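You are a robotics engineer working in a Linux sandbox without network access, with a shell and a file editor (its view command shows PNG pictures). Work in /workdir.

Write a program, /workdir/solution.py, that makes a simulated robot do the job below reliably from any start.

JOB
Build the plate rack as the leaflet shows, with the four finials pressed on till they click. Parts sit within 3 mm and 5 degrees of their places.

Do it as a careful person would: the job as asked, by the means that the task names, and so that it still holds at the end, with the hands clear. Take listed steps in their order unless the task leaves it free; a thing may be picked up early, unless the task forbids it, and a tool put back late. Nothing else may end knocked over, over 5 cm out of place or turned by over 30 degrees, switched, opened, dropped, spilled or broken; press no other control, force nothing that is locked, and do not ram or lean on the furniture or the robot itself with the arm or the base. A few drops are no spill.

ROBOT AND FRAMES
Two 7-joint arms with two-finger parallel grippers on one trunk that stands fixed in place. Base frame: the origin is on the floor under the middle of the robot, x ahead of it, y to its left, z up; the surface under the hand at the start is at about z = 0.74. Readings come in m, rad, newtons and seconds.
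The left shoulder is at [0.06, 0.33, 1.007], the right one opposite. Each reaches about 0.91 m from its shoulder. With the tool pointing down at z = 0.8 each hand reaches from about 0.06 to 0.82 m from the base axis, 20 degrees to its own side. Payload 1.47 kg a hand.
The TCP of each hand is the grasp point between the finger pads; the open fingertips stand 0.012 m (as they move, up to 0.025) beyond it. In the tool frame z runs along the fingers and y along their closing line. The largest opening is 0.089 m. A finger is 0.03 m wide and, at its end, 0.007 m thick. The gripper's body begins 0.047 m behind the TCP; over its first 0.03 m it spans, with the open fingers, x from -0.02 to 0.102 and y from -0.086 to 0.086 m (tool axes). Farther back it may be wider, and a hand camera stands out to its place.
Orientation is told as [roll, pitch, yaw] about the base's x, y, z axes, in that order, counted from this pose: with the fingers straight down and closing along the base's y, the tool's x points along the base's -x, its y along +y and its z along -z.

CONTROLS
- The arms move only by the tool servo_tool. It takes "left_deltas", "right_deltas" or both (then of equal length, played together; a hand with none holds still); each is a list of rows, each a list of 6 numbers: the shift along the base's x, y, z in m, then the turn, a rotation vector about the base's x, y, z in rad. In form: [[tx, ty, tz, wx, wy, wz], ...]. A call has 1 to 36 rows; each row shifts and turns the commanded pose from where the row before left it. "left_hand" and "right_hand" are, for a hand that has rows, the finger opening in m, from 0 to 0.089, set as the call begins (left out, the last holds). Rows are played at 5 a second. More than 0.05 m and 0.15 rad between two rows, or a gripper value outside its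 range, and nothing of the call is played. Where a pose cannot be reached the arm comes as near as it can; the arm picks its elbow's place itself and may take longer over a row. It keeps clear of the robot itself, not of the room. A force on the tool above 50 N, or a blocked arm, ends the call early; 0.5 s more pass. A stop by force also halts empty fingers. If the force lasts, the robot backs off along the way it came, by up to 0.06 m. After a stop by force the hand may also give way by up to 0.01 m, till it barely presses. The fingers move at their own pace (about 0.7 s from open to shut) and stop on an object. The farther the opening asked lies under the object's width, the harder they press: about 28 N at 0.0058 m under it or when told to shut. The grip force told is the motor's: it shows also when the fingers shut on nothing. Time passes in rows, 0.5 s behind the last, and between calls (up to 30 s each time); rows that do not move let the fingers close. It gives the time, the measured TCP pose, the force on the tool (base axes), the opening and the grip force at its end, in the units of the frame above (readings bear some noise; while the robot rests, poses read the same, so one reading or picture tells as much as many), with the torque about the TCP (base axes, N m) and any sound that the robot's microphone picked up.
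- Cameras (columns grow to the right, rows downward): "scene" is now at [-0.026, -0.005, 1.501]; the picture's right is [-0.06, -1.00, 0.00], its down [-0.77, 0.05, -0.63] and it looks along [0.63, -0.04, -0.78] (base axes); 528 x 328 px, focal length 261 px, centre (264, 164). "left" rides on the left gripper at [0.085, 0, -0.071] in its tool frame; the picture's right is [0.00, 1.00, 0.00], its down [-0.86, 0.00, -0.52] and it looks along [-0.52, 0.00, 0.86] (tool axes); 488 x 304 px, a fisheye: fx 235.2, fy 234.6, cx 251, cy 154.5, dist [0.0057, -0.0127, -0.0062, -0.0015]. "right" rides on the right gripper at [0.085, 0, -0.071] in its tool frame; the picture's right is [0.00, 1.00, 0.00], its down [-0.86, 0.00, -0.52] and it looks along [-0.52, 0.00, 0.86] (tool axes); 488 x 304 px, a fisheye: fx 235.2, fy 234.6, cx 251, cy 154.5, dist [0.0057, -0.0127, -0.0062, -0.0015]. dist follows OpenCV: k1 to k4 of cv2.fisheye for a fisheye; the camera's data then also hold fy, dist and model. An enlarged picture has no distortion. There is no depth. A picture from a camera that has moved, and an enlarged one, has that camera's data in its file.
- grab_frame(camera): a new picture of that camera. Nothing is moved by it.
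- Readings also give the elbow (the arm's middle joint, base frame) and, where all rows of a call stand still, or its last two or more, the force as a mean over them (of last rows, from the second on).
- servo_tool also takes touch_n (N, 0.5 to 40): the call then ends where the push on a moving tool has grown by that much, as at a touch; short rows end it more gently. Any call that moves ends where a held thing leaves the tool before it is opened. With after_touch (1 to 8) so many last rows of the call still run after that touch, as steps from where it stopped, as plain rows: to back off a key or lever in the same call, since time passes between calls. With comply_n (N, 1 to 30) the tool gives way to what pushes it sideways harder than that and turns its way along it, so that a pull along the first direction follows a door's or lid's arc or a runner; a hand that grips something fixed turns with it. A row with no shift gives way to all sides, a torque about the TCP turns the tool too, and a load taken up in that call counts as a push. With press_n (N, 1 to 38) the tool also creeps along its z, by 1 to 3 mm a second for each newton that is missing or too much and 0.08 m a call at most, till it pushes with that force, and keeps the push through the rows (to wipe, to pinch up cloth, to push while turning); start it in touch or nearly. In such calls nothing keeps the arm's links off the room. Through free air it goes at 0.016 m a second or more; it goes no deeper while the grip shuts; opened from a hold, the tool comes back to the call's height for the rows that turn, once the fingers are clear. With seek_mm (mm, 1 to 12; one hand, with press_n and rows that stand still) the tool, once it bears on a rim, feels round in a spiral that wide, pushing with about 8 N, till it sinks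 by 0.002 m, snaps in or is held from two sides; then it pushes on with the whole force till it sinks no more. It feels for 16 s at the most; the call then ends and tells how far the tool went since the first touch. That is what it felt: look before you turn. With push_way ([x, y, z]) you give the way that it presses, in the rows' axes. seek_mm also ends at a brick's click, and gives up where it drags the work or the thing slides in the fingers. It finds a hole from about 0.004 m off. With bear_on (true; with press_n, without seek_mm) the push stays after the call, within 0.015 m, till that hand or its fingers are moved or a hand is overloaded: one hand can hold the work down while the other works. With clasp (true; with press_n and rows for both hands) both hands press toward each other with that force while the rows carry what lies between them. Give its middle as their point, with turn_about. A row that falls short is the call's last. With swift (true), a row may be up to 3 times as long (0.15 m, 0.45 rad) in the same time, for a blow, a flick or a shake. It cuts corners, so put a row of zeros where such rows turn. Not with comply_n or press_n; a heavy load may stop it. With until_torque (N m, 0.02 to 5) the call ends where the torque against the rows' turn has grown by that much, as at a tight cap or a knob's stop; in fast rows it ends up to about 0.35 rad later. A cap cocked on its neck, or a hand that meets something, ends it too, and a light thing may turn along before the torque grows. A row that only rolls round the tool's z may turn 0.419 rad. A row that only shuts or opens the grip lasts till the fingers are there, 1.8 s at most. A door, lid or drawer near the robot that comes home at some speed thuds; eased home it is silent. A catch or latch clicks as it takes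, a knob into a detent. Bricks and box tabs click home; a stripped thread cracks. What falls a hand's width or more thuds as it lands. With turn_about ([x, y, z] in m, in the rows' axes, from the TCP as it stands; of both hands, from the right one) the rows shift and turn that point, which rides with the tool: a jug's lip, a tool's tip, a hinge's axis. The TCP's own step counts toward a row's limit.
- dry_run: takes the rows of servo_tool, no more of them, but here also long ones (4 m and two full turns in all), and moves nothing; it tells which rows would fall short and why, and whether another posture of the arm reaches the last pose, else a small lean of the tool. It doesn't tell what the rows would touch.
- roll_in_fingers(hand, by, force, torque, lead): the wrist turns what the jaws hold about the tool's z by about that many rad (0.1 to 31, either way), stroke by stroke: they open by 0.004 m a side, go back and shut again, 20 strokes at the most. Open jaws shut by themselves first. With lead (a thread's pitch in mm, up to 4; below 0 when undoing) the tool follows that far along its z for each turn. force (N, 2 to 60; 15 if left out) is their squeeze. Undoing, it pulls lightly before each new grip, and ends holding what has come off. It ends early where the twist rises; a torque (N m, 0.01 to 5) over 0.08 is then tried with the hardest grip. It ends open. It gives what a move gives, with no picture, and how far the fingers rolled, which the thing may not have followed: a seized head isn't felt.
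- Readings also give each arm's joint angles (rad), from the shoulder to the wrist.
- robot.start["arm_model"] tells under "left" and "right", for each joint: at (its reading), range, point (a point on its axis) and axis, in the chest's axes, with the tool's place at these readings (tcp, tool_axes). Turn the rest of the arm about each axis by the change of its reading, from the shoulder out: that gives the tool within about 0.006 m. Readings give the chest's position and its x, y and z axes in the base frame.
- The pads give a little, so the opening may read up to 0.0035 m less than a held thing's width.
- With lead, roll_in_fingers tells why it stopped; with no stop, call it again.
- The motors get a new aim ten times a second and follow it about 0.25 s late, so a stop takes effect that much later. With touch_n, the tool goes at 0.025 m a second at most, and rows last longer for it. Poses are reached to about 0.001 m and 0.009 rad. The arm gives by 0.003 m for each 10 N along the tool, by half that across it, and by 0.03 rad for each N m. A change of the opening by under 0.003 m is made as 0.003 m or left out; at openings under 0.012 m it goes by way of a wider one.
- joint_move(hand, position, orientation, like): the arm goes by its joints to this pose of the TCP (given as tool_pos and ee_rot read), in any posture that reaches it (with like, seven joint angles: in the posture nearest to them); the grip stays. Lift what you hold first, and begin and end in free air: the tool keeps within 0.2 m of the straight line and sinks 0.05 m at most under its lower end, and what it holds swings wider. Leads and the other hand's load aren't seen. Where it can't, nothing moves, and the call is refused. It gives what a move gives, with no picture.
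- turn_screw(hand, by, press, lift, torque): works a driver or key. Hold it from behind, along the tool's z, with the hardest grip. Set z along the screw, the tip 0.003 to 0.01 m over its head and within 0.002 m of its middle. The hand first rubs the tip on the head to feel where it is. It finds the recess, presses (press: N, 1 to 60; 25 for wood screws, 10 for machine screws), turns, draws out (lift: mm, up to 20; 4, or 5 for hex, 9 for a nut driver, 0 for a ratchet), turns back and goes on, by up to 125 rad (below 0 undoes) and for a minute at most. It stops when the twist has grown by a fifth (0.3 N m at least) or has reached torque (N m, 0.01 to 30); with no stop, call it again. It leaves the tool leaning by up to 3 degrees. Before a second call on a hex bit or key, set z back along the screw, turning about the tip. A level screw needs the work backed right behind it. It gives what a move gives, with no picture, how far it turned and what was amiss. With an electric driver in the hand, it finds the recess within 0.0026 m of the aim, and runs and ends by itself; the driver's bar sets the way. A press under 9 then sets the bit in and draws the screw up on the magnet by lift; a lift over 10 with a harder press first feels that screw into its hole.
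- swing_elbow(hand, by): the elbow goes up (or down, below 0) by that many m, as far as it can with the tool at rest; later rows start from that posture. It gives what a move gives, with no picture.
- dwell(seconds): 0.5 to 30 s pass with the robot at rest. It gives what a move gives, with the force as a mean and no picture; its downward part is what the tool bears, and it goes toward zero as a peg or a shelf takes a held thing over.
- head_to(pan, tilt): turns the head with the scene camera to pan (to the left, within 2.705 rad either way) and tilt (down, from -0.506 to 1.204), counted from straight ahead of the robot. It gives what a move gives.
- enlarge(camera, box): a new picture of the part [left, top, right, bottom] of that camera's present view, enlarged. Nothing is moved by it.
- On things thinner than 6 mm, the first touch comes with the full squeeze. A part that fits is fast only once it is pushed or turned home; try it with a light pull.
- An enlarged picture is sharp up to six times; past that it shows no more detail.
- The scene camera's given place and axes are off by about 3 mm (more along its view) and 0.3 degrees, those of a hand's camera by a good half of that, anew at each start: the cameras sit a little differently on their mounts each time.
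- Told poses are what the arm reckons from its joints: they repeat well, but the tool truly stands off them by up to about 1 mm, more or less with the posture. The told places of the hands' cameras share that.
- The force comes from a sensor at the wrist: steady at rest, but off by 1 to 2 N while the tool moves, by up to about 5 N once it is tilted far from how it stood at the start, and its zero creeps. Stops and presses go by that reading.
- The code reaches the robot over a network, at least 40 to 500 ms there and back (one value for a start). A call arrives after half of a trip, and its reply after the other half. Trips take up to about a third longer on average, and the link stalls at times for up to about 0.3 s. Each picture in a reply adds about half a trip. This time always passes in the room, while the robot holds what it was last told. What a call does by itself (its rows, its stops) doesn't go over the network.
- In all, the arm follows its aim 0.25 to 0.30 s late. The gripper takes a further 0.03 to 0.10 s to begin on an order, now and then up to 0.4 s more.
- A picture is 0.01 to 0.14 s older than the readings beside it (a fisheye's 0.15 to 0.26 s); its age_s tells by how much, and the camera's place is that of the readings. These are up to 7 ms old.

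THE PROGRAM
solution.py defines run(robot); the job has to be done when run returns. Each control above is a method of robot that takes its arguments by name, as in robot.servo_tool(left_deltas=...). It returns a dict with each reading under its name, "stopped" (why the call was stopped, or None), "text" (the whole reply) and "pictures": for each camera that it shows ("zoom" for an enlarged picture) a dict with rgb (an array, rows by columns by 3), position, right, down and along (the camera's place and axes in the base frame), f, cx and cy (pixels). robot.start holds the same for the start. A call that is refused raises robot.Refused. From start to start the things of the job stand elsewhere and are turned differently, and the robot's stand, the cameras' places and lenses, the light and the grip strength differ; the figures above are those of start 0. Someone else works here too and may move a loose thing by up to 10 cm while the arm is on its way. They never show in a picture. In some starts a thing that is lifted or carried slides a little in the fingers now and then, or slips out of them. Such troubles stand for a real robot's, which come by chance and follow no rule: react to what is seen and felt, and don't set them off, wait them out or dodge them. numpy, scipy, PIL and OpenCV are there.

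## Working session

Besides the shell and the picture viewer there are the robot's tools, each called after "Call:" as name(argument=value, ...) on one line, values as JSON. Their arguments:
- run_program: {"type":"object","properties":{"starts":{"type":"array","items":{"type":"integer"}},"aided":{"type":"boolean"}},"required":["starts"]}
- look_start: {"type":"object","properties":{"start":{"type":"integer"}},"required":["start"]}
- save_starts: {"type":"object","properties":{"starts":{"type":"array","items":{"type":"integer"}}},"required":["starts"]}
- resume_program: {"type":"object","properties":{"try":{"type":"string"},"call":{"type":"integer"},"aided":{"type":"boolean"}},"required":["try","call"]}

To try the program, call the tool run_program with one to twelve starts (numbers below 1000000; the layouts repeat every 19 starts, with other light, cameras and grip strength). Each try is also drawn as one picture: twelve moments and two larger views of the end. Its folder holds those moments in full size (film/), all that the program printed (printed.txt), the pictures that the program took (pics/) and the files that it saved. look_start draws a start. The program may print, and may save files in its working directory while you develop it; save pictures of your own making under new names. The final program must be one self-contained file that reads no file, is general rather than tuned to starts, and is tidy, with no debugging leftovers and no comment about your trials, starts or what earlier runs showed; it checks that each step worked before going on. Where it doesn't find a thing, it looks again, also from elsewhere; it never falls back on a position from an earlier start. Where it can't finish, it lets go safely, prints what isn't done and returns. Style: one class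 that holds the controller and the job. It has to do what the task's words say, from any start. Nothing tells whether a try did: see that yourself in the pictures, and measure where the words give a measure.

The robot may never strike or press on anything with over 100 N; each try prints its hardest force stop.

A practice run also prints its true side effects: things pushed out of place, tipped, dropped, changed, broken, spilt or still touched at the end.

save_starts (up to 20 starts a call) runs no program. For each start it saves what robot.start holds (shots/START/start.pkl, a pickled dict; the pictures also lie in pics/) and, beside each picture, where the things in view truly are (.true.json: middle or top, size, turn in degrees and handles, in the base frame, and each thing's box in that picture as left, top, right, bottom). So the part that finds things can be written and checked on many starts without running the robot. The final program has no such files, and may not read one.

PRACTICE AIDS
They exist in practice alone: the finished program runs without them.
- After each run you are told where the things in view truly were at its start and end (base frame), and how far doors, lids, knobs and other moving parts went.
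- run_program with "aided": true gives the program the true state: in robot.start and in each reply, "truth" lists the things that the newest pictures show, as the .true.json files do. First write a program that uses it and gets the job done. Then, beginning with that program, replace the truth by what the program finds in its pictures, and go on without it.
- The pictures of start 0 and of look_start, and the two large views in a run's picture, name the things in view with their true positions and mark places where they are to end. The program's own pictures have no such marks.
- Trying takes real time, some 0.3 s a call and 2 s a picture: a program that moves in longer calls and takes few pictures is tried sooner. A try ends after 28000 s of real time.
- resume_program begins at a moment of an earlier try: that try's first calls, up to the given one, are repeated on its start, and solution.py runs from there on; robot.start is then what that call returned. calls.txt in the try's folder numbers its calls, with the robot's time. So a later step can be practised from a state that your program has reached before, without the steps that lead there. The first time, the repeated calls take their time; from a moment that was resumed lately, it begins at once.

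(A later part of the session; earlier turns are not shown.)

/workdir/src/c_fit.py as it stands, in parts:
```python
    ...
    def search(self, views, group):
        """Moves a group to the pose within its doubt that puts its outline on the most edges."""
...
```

Call:
run_program(starts=[20,33,37], aided=true)

```text
start 20: the program ran to its end; ended at 1116 s after 640 calls; force stops 1, the hardest at 55 N; side effects: none; picture: runs/015_start20/film.png
truly, at the start (base frame, m): plate rack base middle [0.724, 0.144, 0.751], turned 93.0 degrees; corner post middle [0.703, 0.519, 0.818], turned -90.0 degrees; corner post middle [0.703, 0.473, 0.818], turned -90.0 degrees; corner post middle [0.703, 0.427, 0.818], turned -90.0 degrees; corner post middle [0.703, 0.381, 0.818], turned -90.0 degrees; dowel middle [0.655, 0.519, 0.804], turned -90.0 degrees; dowel middle [0.655, 0.473, 0.804], turned -90.0 degrees; dowel middle [0.655, 0.427, 0.804], turned -90.0 degrees; dowel middle [0.655, 0.381, 0.804], turned -90.0 degrees; dowel middle [0.607, 0.519, 0.804], turned -90.0 degrees; dowel middle [0.607, 0.473, 0.804], turned -90.0 degrees; dowel middle [0.607, 0.427, 0.804], turned -90.0 degrees; dowel middle [0.607, 0.381, 0.804], turned -90.0 degrees; drilled top rail middle [0.737, -0.091, 0.76], turned -170.0 degrees; walnut cap strip middle [0.751, -0.186, 0.756], turned 4.0 degrees; drilled top rail middle [0.646, -0.311, 0.748], turned 174.0 degrees
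truly, at the end (base frame, m): plate rack base middle [0.547, 0.13, 0.751], turned 91.0 degrees; corner post middle [0.494, 0.255, 0.814], turned -116.0 degrees; corner post middle [0.5, 0.005, 0.814], turned -139.0 degrees; corner post middle [0.602, 0.26, 0.815], turned -99.0 degrees; corner post middle [0.607, 0.01, 0.815], turned -122.0 degrees; dowel middle [0.655, 0.519, 0.804], turned -90.0 degrees; dowel middle [0.655, 0.473, 0.804], turned -90.0 degrees; dowel middle [0.655, 0.427, 0.804], turned -90.0 degrees; dowel middle [0.611, 0.214, 0.768], turned 91.0 degrees; dowel middle [0.615, 0.216, 0.893], turned -122.0 degrees; dowel middle [0.604, 0.159, 0.815], turned -122.0 degrees; dowel middle [0.605, 0.111, 0.818], turned -127.0 degrees; dowel middle [0.606, 0.06, 0.816], turned -127.0 degrees; drilled top rail middle [0.497, 0.129, 0.855], turned -89.0 degrees; walnut cap strip middle [0.751, -0.186, 0.756], turned 4.0 degrees; drilled top rail middle [0.611, 0.137, 0.861], turned -88.0 degrees
Trouble: no post is to be seen.
Trouble: the dowel does not go down.
Trouble: the dowel does not go down.
Trouble: a dowel is not where it was seen.
Trouble: the dowel does not go down.
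~~^^^^^^^^^^^^^^^
  File "solution.py", line 1522, in tamp
    raise RuntimeError(f'the {part.kind} does not go down')
RuntimeError: the dowel does not go down

real 1793 cpu 48

start 33: the program ran to its end; ended at 1175 s after 662 calls; force stops 0; side effects: none; picture: runs/015_start33/film.png
truly, at the start (base frame, m): plate rack base middle [0.729, -0.037, 0.751], turned 78.0 degrees; corner post middle [0.653, 0.369, 0.818], turned -90.0 degrees; corner post middle [0.653, 0.323, 0.818], turned -90.0 degrees; corner post middle [0.653, 0.277, 0.818], turned -90.0 degrees; corner post middle [0.653, 0.231, 0.818], turned -90.0 degrees; dowel middle [0.605, 0.369, 0.804], turned -90.0 degrees; dowel middle [0.605, 0.323, 0.804], turned -90.0 degrees; dowel middle [0.605, 0.277, 0.804], turned -90.0 degrees; dowel middle [0.605, 0.231, 0.804], turned -90.0 degrees; dowel middle [0.557, 0.369, 0.804], turned -90.0 degrees; dowel middle [0.557, 0.323, 0.804], turned -90.0 degrees; dowel middle [0.557, 0.277, 0.804], turned -90.0 degrees; dowel middle [0.557, 0.231, 0.804], turned -90.0 degrees; drilled top rail middle [0.665, -0.223, 0.76], turned 0.0 degrees; walnut cap strip middle [0.667, -0.339, 0.756], turned 4.0 degrees; drilled top rail middle [0.665, -0.281, 0.76], turned 0.0 degrees
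truly, at the end (base frame, m): plate rack base middle [0.612, -0.021, 0.751], turned 79.0 degrees; corner post middle [0.529, 0.086, 0.767], turned -78.0 degrees; corner post middle [0.539, -0.134, 0.814], turned -137.0 degrees; corner post middle [0.686, 0.092, 0.814], turned -106.0 degrees; corner post middle [0.637, -0.153, 0.814], turned -120.0 degrees; dowel middle [0.579, 0.063, 0.805], turned -125.0 degrees; dowel middle [0.569, 0.013, 0.805], turned -118.0 degrees; dowel middle [0.559, -0.035, 0.805], turned -116.0 degrees; dowel middle [0.456, -0.116, 0.752], turned -88.0 degrees; dowel middle [0.676, 0.043, 0.805], turned -122.0 degrees; dowel middle [0.666, -0.006, 0.805], turned -118.0 degrees; dowel middle [0.657, -0.055, 0.805], turned -112.0 degrees; dowel middle [0.647, -0.104, 0.805], turned -118.0 degrees; drilled top rail middle [0.486, -0.042, 0.756], turned 90.0 degrees; walnut cap strip middle [0.662, -0.031, 0.867], turned 79.0 degrees; drilled top rail middle [0.661, -0.031, 0.855], turned 79.0 degrees
Trouble: the fingers did not close on a strip.
Trouble: the fingers did not close on a strip.
Trouble: the fingers did not close on a strip.
Trouble: the fingers did not close on a strip.
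File "solution.py", line 1325, in pick
    raise RuntimeError(f'the fingers did not close on a {part.kind}')
RuntimeError: the fingers did not close on a strip

real 1811 cpu 49

start 37: the program ran to its end; ended at 1325 s after 765 calls; force stops 0; side effects: none; picture: runs/015_start37/film.png
truly, at the start (base frame, m): plate rack base middle [0.75, 0.108, 0.751], turned -73.0 degrees; corner post middle [0.703, 0.469, 0.818], turned -90.0 degrees; corner post middle [0.703, 0.423, 0.818], turned -90.0 degrees; corner post middle [0.703, 0.377, 0.818], turned -90.0 degrees; corner post middle [0.703, 0.331, 0.818], turned -90.0 degrees; dowel middle [0.655, 0.469, 0.804], turned -90.0 degrees; dowel middle [0.655, 0.423, 0.804], turned -90.0 degrees; dowel middle [0.655, 0.377, 0.804], turned -90.0 degrees; dowel middle [0.655, 0.331, 0.804], turned -90.0 degrees; dowel middle [0.607, 0.469, 0.804], turned -90.0 degrees; dowel middle [0.607, 0.423, 0.804], turned -90.0 degrees; dowel middle [0.607, 0.377, 0.804], turned -90.0 degrees; dowel middle [0.607, 0.331, 0.804], turned -90.0 degrees; drilled top rail middle [0.661, -0.079, 0.754], turned 2.0 degrees; walnut cap strip middle [0.715, -0.239, 0.756], turned 0.0 degrees; drilled top rail middle [0.796, -0.18, 0.76], turned -6.0 degrees
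truly, at the end (base frame, m): plate rack base middle [0.527, 0.114, 0.751], turned -78.0 degrees; corner post middle [0.453, 0.226, 0.814], turned -116.0 degrees; corner post middle [0.504, -0.019, 0.814], turned -136.0 degrees; corner post middle [0.537, 0.323, 0.758], turned 174.0 degrees; corner post middle [0.722, -0.006, 0.752], turned -63.0 degrees; dowel middle [0.462, 0.177, 0.805], turned -123.0 degrees; dowel middle [0.473, 0.128, 0.805], turned -125.0 degrees; dowel middle [0.483, 0.079, 0.805], turned -131.0 degrees; dowel middle [0.493, 0.03, 0.805], turned -124.0 degrees; dowel middle [0.561, 0.198, 0.805], turned -116.0 degrees; dowel middle [0.571, 0.149, 0.805], turned -120.0 degrees; dowel middle [0.581, 0.1, 0.805], turned -125.0 degrees; dowel middle [0.673, 0.047, 0.754], turned -87.0 degrees; drilled top rail middle [0.478, 0.103, 0.855], turned 102.0 degrees; walnut cap strip middle [0.577, 0.125, 0.866], turned 101.0 degrees; drilled top rail middle [0.653, 0.121, 0.754], turned 92.0 degrees
Trouble: a finial is not where it was seen.
real 1926 cpu 59
```

```bash
cd /workdir && cat > seg.sh <<'E'
#!/bin/bash
# seg.sh run pattern nth lines [width]
f=runs/$1/trace.txt
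n=$(grep -n "$2" $f | sed -n ${3:-1}p | cut -d: -f1)
tail -n +$n $f | grep -v "^ *fit  \|^ *=plan\|^ *=\[" | sed -E "s/^ +/ /; s/0\.([0-9]{4})/.\1/g; s/ +/ /g; s/TRUTH/T/; s/\(lefttouch|\(righttouch//" | head -${4:-20} | cut -c1-${5:-110}
E
chmod +x seg.sh; ./seg.sh 015_start37 "insert (-0.0750" 1 48 | tail -42
```

```text
 #225 l n3 [.5896 .0531 1.0026 h-28.0 t20.3] F[-0.2 -0.3 -0.2] o.0129 
 T dowel [0.591 0.052 0.917] y-118 t0 [0.859, 0.975]
 #226 l n8 T4.0 [.5894 .0535 .9904 h-28.0 t20.4] F[-0.6 0.2 2.6] o.0129 
 #227 l n2 [.5893 .0527 .9903 h-27.5 t20.5] F[-0.4 0. 5.7] o.0129 
 #228 l n2 [.5902 .0530 .9903 h-27.5 t20.4] F[ 0.1 -0.2 8.4] o.0129 
 #229 l n2 [.5906 .0519 .9901 h-27.9 t20.3] F[ 0.6 -0.3 12. ] o.0129 
 #230 l n2 [.5899 .0524 .9895 h-27.9 t20.5] F[ 0.3 -0.2 14.5] o.0129 
 #231 l n2 [.5898 .0524 .9884 h-27.9 t20.1] F[-0.1 -0.3 16.7] o.0129 
 #232 l n2 [.5895 .0521 .9855 h-27.4 t20.1] F[-0.1 0.1 17.2] o.0129 
 #233 l n3 [.5893 .0524 .9813 h-27.4 t20.3] F[-0.3 -0.7 18.4] o.0129 
 T dowel [0.592 0.051 0.914] y-118 t0 [0.856, 0.971]
 #234 l n5 T8.0 [.5903 .0523 .9760 h-28.0 t20.4] F[-0.1 -0.4 21.5] o.0129 
 #235 l n6 T8.0 [.5895 .0526 .9657 h-28.1 t20.5] F[-0.4 -0.6 22.2] o.0129 
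 #236 l n6 [.5888 .0538 .9659 h-28.1 t20.5] F[-0.2 -0.7 2.5] o.0129 
 #237 l n1 [.5888 .0537 .9647 h-28.1 t20.5] F[ 0. -0.1 0.3] o.0211 
 feed dowel@[.5914 .0515 .8343 y-118.2 l0.5] [.5894 .0527 .8923 h-27.7 t20.2] t=433
 #238 l n10 [.5918 .0528 .9202 h-28.1 t21.3] F[-1. 1.1 14.9] o.0211 
 #239 l n1 [.5916 .0509 .9202 h-28.2 t21.3] F[-0.8 -1. 14.5] o.0129 
 #240 l n1 [.5915 .0509 .9208 h-28.2 t21.4] F[-0.6 0.1 2.4] o.0211 
 #241 l n3 [.5887 .0532 .9206 h-27.9 t20.2] F[ 0. -0.9 2.6] o.0211 
 #242 l n1 [.5884 .0532 .9206 h-27.9 t20.2] F[-0.3 -0.6 2.8] o.0129 
 #243 l n1 [.5884 .0531 .9206 h-27.9 t20.2] F[-0.5 -0.7 3.5] o.0211 
 #244 l n3 [.5888 .0539 .9313 h-27.9 t20.2] F[-0.4 -0.2 -0.1] o.0211 
 #245 l n1 [.5887 .0536 .9309 h-27.9 t20.2] F[-0.5 -0.4 0. ] o.0129 
 #246 l n1 [.5887 .0536 .9310 h-27.9 t20.2] F[-0.3 -0.3 -0.3] o.0211 
 #247 l n3 [.5885 .0535 .9435 h-27.9 t20.2] F[-0.2 -0.3 -0.1] o.0211 
 #248 l n1 [.5886 .0534 .9434 h-27.9 t20.2] F[-0.1 -0.7 0. ] o.0129 
 #249 l n1 [.5886 .0535 .9434 h-27.9 t20.2] F[ 0. -0.4 0. ] o.0211 
 #250 l n2 [.5887 .0537 .9554 h-27.9 t20.2] F[-0.4 0.2 0. ] o.0211 
 #251 l n1 [.5888 .0535 .9552 h-27.9 t20.2] F[-0.4 0. -0.2] o.0129 
 #252 l n1 [.5888 .0536 .9552 h-27.9 t20.2] F[-0.2 0.3 0.1] o.0211 
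 #253 l n3 [.5891 .0536 .9671 h-27.9 t20.2] F[-0.2 0. 0.1] o.0211 
 #254 l n1 [.5892 .0535 .9668 h-27.9 t20.2] F[-0.1 -0.1 -0.1] o.0129 
 #255 l n1 [.5892 .0535 .9668 h-27.9 t20.2] F[-0.1 0.1 0. ] o.0211 
 #256 l n3 [.5887 .0536 .9795 h-27.9 t20.2] F[0.1 0.3 0.1] o.0211 
 #257 l n1 [.5888 .0535 .9792 h-27.9 t20.3] F[-0.2 0.2 -0.1] o.0129 
 #258 l n1 [.5888 .0535 .9792 h-27.9 t20.3] F[0. 0.1 0.1] o.0211 
 #259 l n3 [.5886 .0537 .9909 h-27.9 t20.2] F[-0.2 -0.1 -0.2] o.0211 
 #260 l n1 [.5891 .0530 .9952 h-27.9 t20.6] F[-0.4 -0.2 4.6] o0.0 
 T post [0.549 0.242 0.815] y-104 t4 [0.748, 0.881]
 T post [ 0.602 -0.002 0.815] y-121 t4 [0.748, 0.882]
 T dowel [0.59 0.043 0.913] y-117 t2 [0.855, 0.971]
```

```bash
cd /workdir && cat > /tmp/t.py <<'E'
import re,glob,sys
for f in sorted(glob.glob(f'runs/{sys.argv[1]}_*/trace.txt')):
    T=open(f).read(); print(f[5:16])
    for seg in T.split('add_part dowel')[1:]:
        seg=seg.split('\nadd_part')[0]
        if 'feed' not in seg: print('   nofeed'); continue
        a,b=seg.split('feed',1); a=a[a.rfind('T4.0'):]
        F=lambda s:[float(x.split()[2]) for x in re.findall(r'F\[(.*?)\]',s)]
        tr=lambda s:re.findall(r'TRUTH (dowel|post|rail).*? t(\d+) \[(\S+),',s)
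        c=b.split('tamp',1); t=c[1].split('recover')[0] if len(c)>1 else ''
        tz=re.findall(r'#\d+ \w n\d+ \S* ?\[\S+ \S+ (\S+) h\S+ t(\S+)\]',t)
        print('  ',re.search(r'#\d+ (\w)',a)[1],'grip Fmax%.0f'%max(F(a)),[f'{k[0]}{x}@{z[2:]}' for k,x,z in tr(a)][-2:],'feed n%d'%len(F(c[0])),[f'{k[0]}{x}@{z[2:]}' for k,x,z in tr(c[0])][-3:],'tamp',tz[0] if tz else '','F',[round(x) for x in F(t)][2:-2:2],'z',min(x[0] for x in tz) if tz else '',[f'{k[0]}{x}@{z[2:]}' for k,x,z in tr(t)][-3:])
E
python3 /tmp/t.py 015 | tr -d "'" | cut -c1-210
```

```text
015_start20
   l grip Fmax20 [d0@771, d0@766] feed n2 [] tamp (0.9103, 0.0) F [4, 11, 18, 20, 23, 31, 38] z 0.8871 [d0@762, d0@756, d0@748]
   l grip Fmax19 [d1@786, d1@765] feed n2 [] tamp (0.9111, 0.3) F [5, 12, 19, 19, 28, 36] z 0.8871 [d1@762, d0@756, d0@748]
   l grip Fmax17 [d1@766, d1@762] feed n2 [] tamp (0.9112, 0.3) F [5, 12, 16, 21, 27, 35] z 0.8870 [d0@759, d0@754, d0@748]
   l grip Fmax24 [d1@856] feed n97 [r1@847, d3@855] tamp (0.9955, 0.2) F [4, 12, 19, 26, 26, 6, 14, 21, 27, 28, 7, 14] z 0.9767 [d4@847, d4@843, d4@837]
   l grip Fmax24 [d7@775, r7@846] feed n61 [r13@843, d16@838, d15@76] tamp (0.9123, 0.4) F [1, 8, 16, 22, 30, 38] z 0.8924 [r10@844, d13@759, d10@76]
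   nofeed
   l grip Fmax24 [d6@765, r7@845] feed n2 [d7@762, d9@76, r10@844] tamp (0.9109, 0.7) F [4, 11, 18, 24, 31, 36] z 0.9025 [d8@759, d8@761, r8@845]
015_start33
   r grip Fmax11 [d1@779, d1@761] feed n2 [] tamp (0.9120, 0.2) F [4, 11, 10, 18, 24, 30, 38] z 0.8872 [d0@758, d1@752, d0@748]
   l grip Fmax-0 [d1@761, d0@747] feed n2 [] tamp (0.9139, 11.5) F [4, 11, 16, 22, 27, 32, 37] z 0.8893 []
   l grip Fmax12 [d1@767, d2@763] feed n2 [] tamp (0.9134, 11.2) F [0, 6, 12, 11, 17, 22, 27, 33, 38] z 0.8891 [d1@757, d1@751, d1@747]
   l grip Fmax16 [d0@773, d0@76] feed n2 [] tamp (0.9140, 11.2) F [3, 9, 15, 15, 21, 26, 31, 37] z 0.8892 [d0@756, d0@75, d0@747]
   l grip Fmax23 [d1@857] feed n131 [p102@737, d97@738, r97@74] tamp (1.0220, 11.5) F [0] z 0.8849 []
   l grip Fmax-0 [d0@76, d1@757] feed n2 [] tamp (0.9115, 0.1) F [4, 11, 18, 20, 26, 31, 35] z 0.8868 [d0@752, d1@747]
   l grip Fmax-1 [d1@761, d1@757] feed n2 [] tamp (0.9113, 0.1) F [4, 12, 14, 19, 25, 30, 36] z 0.8868 [d1@753, d1@747]
   l grip Fmax-1 [d0@76, d1@757] feed n2 [] tamp (0.9110, 0.2) F [4, 11, 12, 19, 24, 30, 36] z 0.8867 [d1@75, d1@747]
015_start37
   l grip Fmax22 [d0@856] feed n91 [r9@91, d11@922, r10@921] tamp (1.0193, 0.3) F [-1] z 0.8813 [d27@798, r27@82, r27@817]
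   l grip Fmax0 [d0@761, d1@757] feed n2 [] tamp (0.9103, 0.2) F [4, 12, 14, 18, 24, 29, 36] z 0.8861 [d1@753, d1@748]
   l grip Fmax0 [d0@762, d0@756] feed n2 [] tamp (0.9112, 0.2) F [4, 12, 19, 20, 27, 33, 40] z 0.8864 [d1@749]
   l grip Fmax0 [d0@761, d1@758] feed n2 [] tamp (0.9109, 0.2) F [4, 11, 15, 16, 24, 31, 38] z 0.8864 [d1@754, d1@747]
   l grip Fmax20 [d1@781, d1@77] feed n2 [] tamp (0.9101, 0.2) F [1, 9, 17, 20, 20, 29, 37] z 0.8871 [d0@761, d0@751, d0@748]
   l grip Fmax17 [d1@765, d2@748] feed n2 [] tamp (0.9106, 0.1) F [6, 14, 17, 23, 32, 41] z 0.8872 [d0@756, d0@748, d102@737]
   l grip Fmax13 [d1@77, d0@761] feed n2 [] tamp (0.9115, 0.2) F [5, 13, 13, 23, 33] z 0.8870 [d0@757, d0@751, d0@748]
   l grip Fmax22 [d0@778, d0@767] feed n2 [] tamp (0.9101, 0.2) F [1, 11, 20, 21, 24, 33] z 0.8871 [d0@763, d0@758, d0@748]
```

```bash
cd /workdir && grep -n "^add_part\|^recover" runs/015_start37/trace.txt | tail -8 | tr '\n' ' '; echo; n=$(grep -n "^add_part finial" runs/015_start37/trace.txt | cut -d: -f1 | tr '\n' ' '); awk '/^add_part finial/{c++} c>=1' runs/015_start37/trace.txt | grep -E "insert|tamp|SOUND|T[34].0|F\[.* [0-9]+\.[0-9 ]\] " | grep -vE "F\[.* -?[012]\.[0-9 ]\] " | sed -E "s/^ +/ /; s/0\.([0-9]{4})/.\1/g; s/ +/ /g" | cut -c1-100 | head -48
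```

```text
988:add_part strip t=1077 1014:add_part strip t=1108 1034:add_part finial t=1134 1039:recover  t=1137 1051:add_part finial t=1145 1097:add_part finial t=1199 1136:add_part finial t=1249 1166:add_part finial t=1289 
 insert (-.1250,.0500,.1310) -.6642 t=1161
 #669 l n2 [.5031 -.0186 .9044 h-38.2 t1.0] F[0.1 0.1 4.2] o0.025 
 #670 l n1 [.5036 -.0184 .9043 h-37.7 t1.1] F[-0.9 -0.1 6.6] o0.025 
 #671 l n1 [.5036 -.0184 .9043 h-38.2 t1.4] F[-0.4 0.3 7.6] o0.025 
 #672 l n1 [.5031 -.0185 .9042 h-38.2 t0.9] F[0.1 0.3 9.9] o0.025 
 #673 l n1 [.5027 -.0183 .9033 h-37.8 t0.9] F[ 0. -0.3 10.2] o0.025 
 tamp finial@[.5032 -.0186 .8702 y-48.2 l0.3] t=1180
 #679 l n2 [.5042 -.0188 .9255 h-38.3 t0.2] F[-0.2 -0.3 6.5] o0.0 
 #680 l n2 [.5046 -.0193 .9254 h-37.8 t0.3] F[-0.5 0.4 10.7] o0.0 
 #681 l n2 [.5041 -.0194 .9253 h-38.2 t0.6] F[-0.2 0.5 14.4] o0.0 
 #682 l n2 [.5042 -.0195 .9252 h-38.2 t0.2] F[-0.2 0.7 18.3] o0.0 
 #683 l n2 [.5046 -.0193 .9251 h-38.2 t0.2] F[-0.6 0.2 22.2] o0.0 
 #684 l n2 [.5044 -.0191 .9251 h-38.2 t0.5] F[ 0.2 0.1 25.3] o0.0 
 #685 l n2 [.5043 -.0198 .9250 h-38.1 t0.3] F[ 0.3 0.3 29.4] o0.0 
 #686 l n2 [.5047 -.0196 .9250 h-38.1 t0.3] F[-0.7 0.6 32.4] o0.0 
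 #687 l n2 [.5043 -.0191 .9250 h-38.2 t0.6] F[-0.1 -0.3 36.2] o0.0 
 #688 l n2 [.5045 -.0191 .9249 h-38.2 t0.2] F[ 0.1 -0.6 40.2] o0.0 
 #689 l n2 [.5044 -.0196 .9249 h-38.2 t0.4] F[-0.3 0.1 44.3] o0.0 
 #690 l n9 [.5033 -.0191 .9253 h-38.1 t0.3] F[ 0.6 -0.2 3.1] o0.0 
 insert (.1250,.0500,.1310) -.2594 t=1212
 #703 l n2 [.4519 .2268 .9040 h-15.0 t1.0] F[ 0.3 -1.2 3.2] o.0242 
 #704 l n2 [.4532 .2264 .9040 h-14.5 t1.3] F[-0.7 0.3 9.1] o.0242 
 #705 l n2 [.4528 .2263 .9039 h-15.0 t0.8] F[-0.7 -0.2 12.1] o.0242 
 #706 l n2 [.4520 .2261 .9026 h-15.1 t0.9] F[-0.5 -0.3 15.4] o.0242 
 #707 l n1 [.4523 .2264 .9024 h-14.7 t1.2] F[-0.9 -1. 18.7] o.0242 
 tamp finial@[.4523 .2259 .8712 y112.1 l0.2] t=1232
 #712 l n3 T3.0 [.4521 .2262 .9255 h-14.6 t0.3] F[-0.1 -0.3 3.2] o0.0 
 #713 l n2 [.4527 .2258 .9254 h-15.1 t0.5] F[-0.4 0.4 8.1] o0.0 
 #714 l n2 [.4523 .2258 .9252 h-14.7 t0.4] F[-0.3 0. 12.7] o0.0 
 #715 l n2 [.4531 .2260 .9252 h-14.6 t0.0] F[-0.6 -0.2 16.1] o0.0 
 #716 l n2 [.4532 .2258 .9251 h-15.1 t0.4] F[-0.9 0. 20.1] o0.0 
 #717 l n2 [.4528 .2261 .9250 h-15.1 t0.2] F[-0.7 -0.4 24.8] o0.0 
 #718 l n2 [.4527 .2259 .9249 h-14.6 t0.6] F[-1. -0.1 29.6] o0.0 
 #719 l n2 [.4531 .2258 .9249 h-14.6 t0.2] F[-0.2 0. 34.2] o0.0 
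 #720 l n2 [.4528 .2260 .9249 h-15.1 t0.3] F[-0.6 -0.6 38.5] o0.0 
 #721 l n2 [.4532 .2259 .9249 h-14.6 t0.3] F[-1.2 0.2 43.6] o0.0 
 insert (-.1250,-.0500,.1310) .5502 t=1269
 tamp finial@[.6042 .0029 .8701 y-29.2 l0.4] t=1283
 insert (.1250,-.0500,.1310) .8653 t=1300
 tamp finial@[.5511 .2471 .8695 y-37.8 l0.1] t=1314
```

```bash
cd /workdir; ls; wc -l src/*.py
```

```text
build.py
data
dv.py
e1.py
e2.py
e3.py
e4.py
kin.py
l1.txt
l2.txt
lib0.py
m.png
m0.png
m1.png
m2.png
mkres.py
mont.py
o0.png
o9.png
pics
pre.sh
rep.py
runs
seg.sh
shots
show.py
solution.py
src
start0
t1.py
t2.py
t3.py
t4.py
t5.py
t6.py
tr.sh
vt.py
  362 src/a_head.py
  175 src/b_ctrl.py
  187 src/c_fit.py
  248 src/d_find.py
  225 src/e_plan.py
  392 src/f_job.py
   91 src/z_dev.py
 1680 total
```

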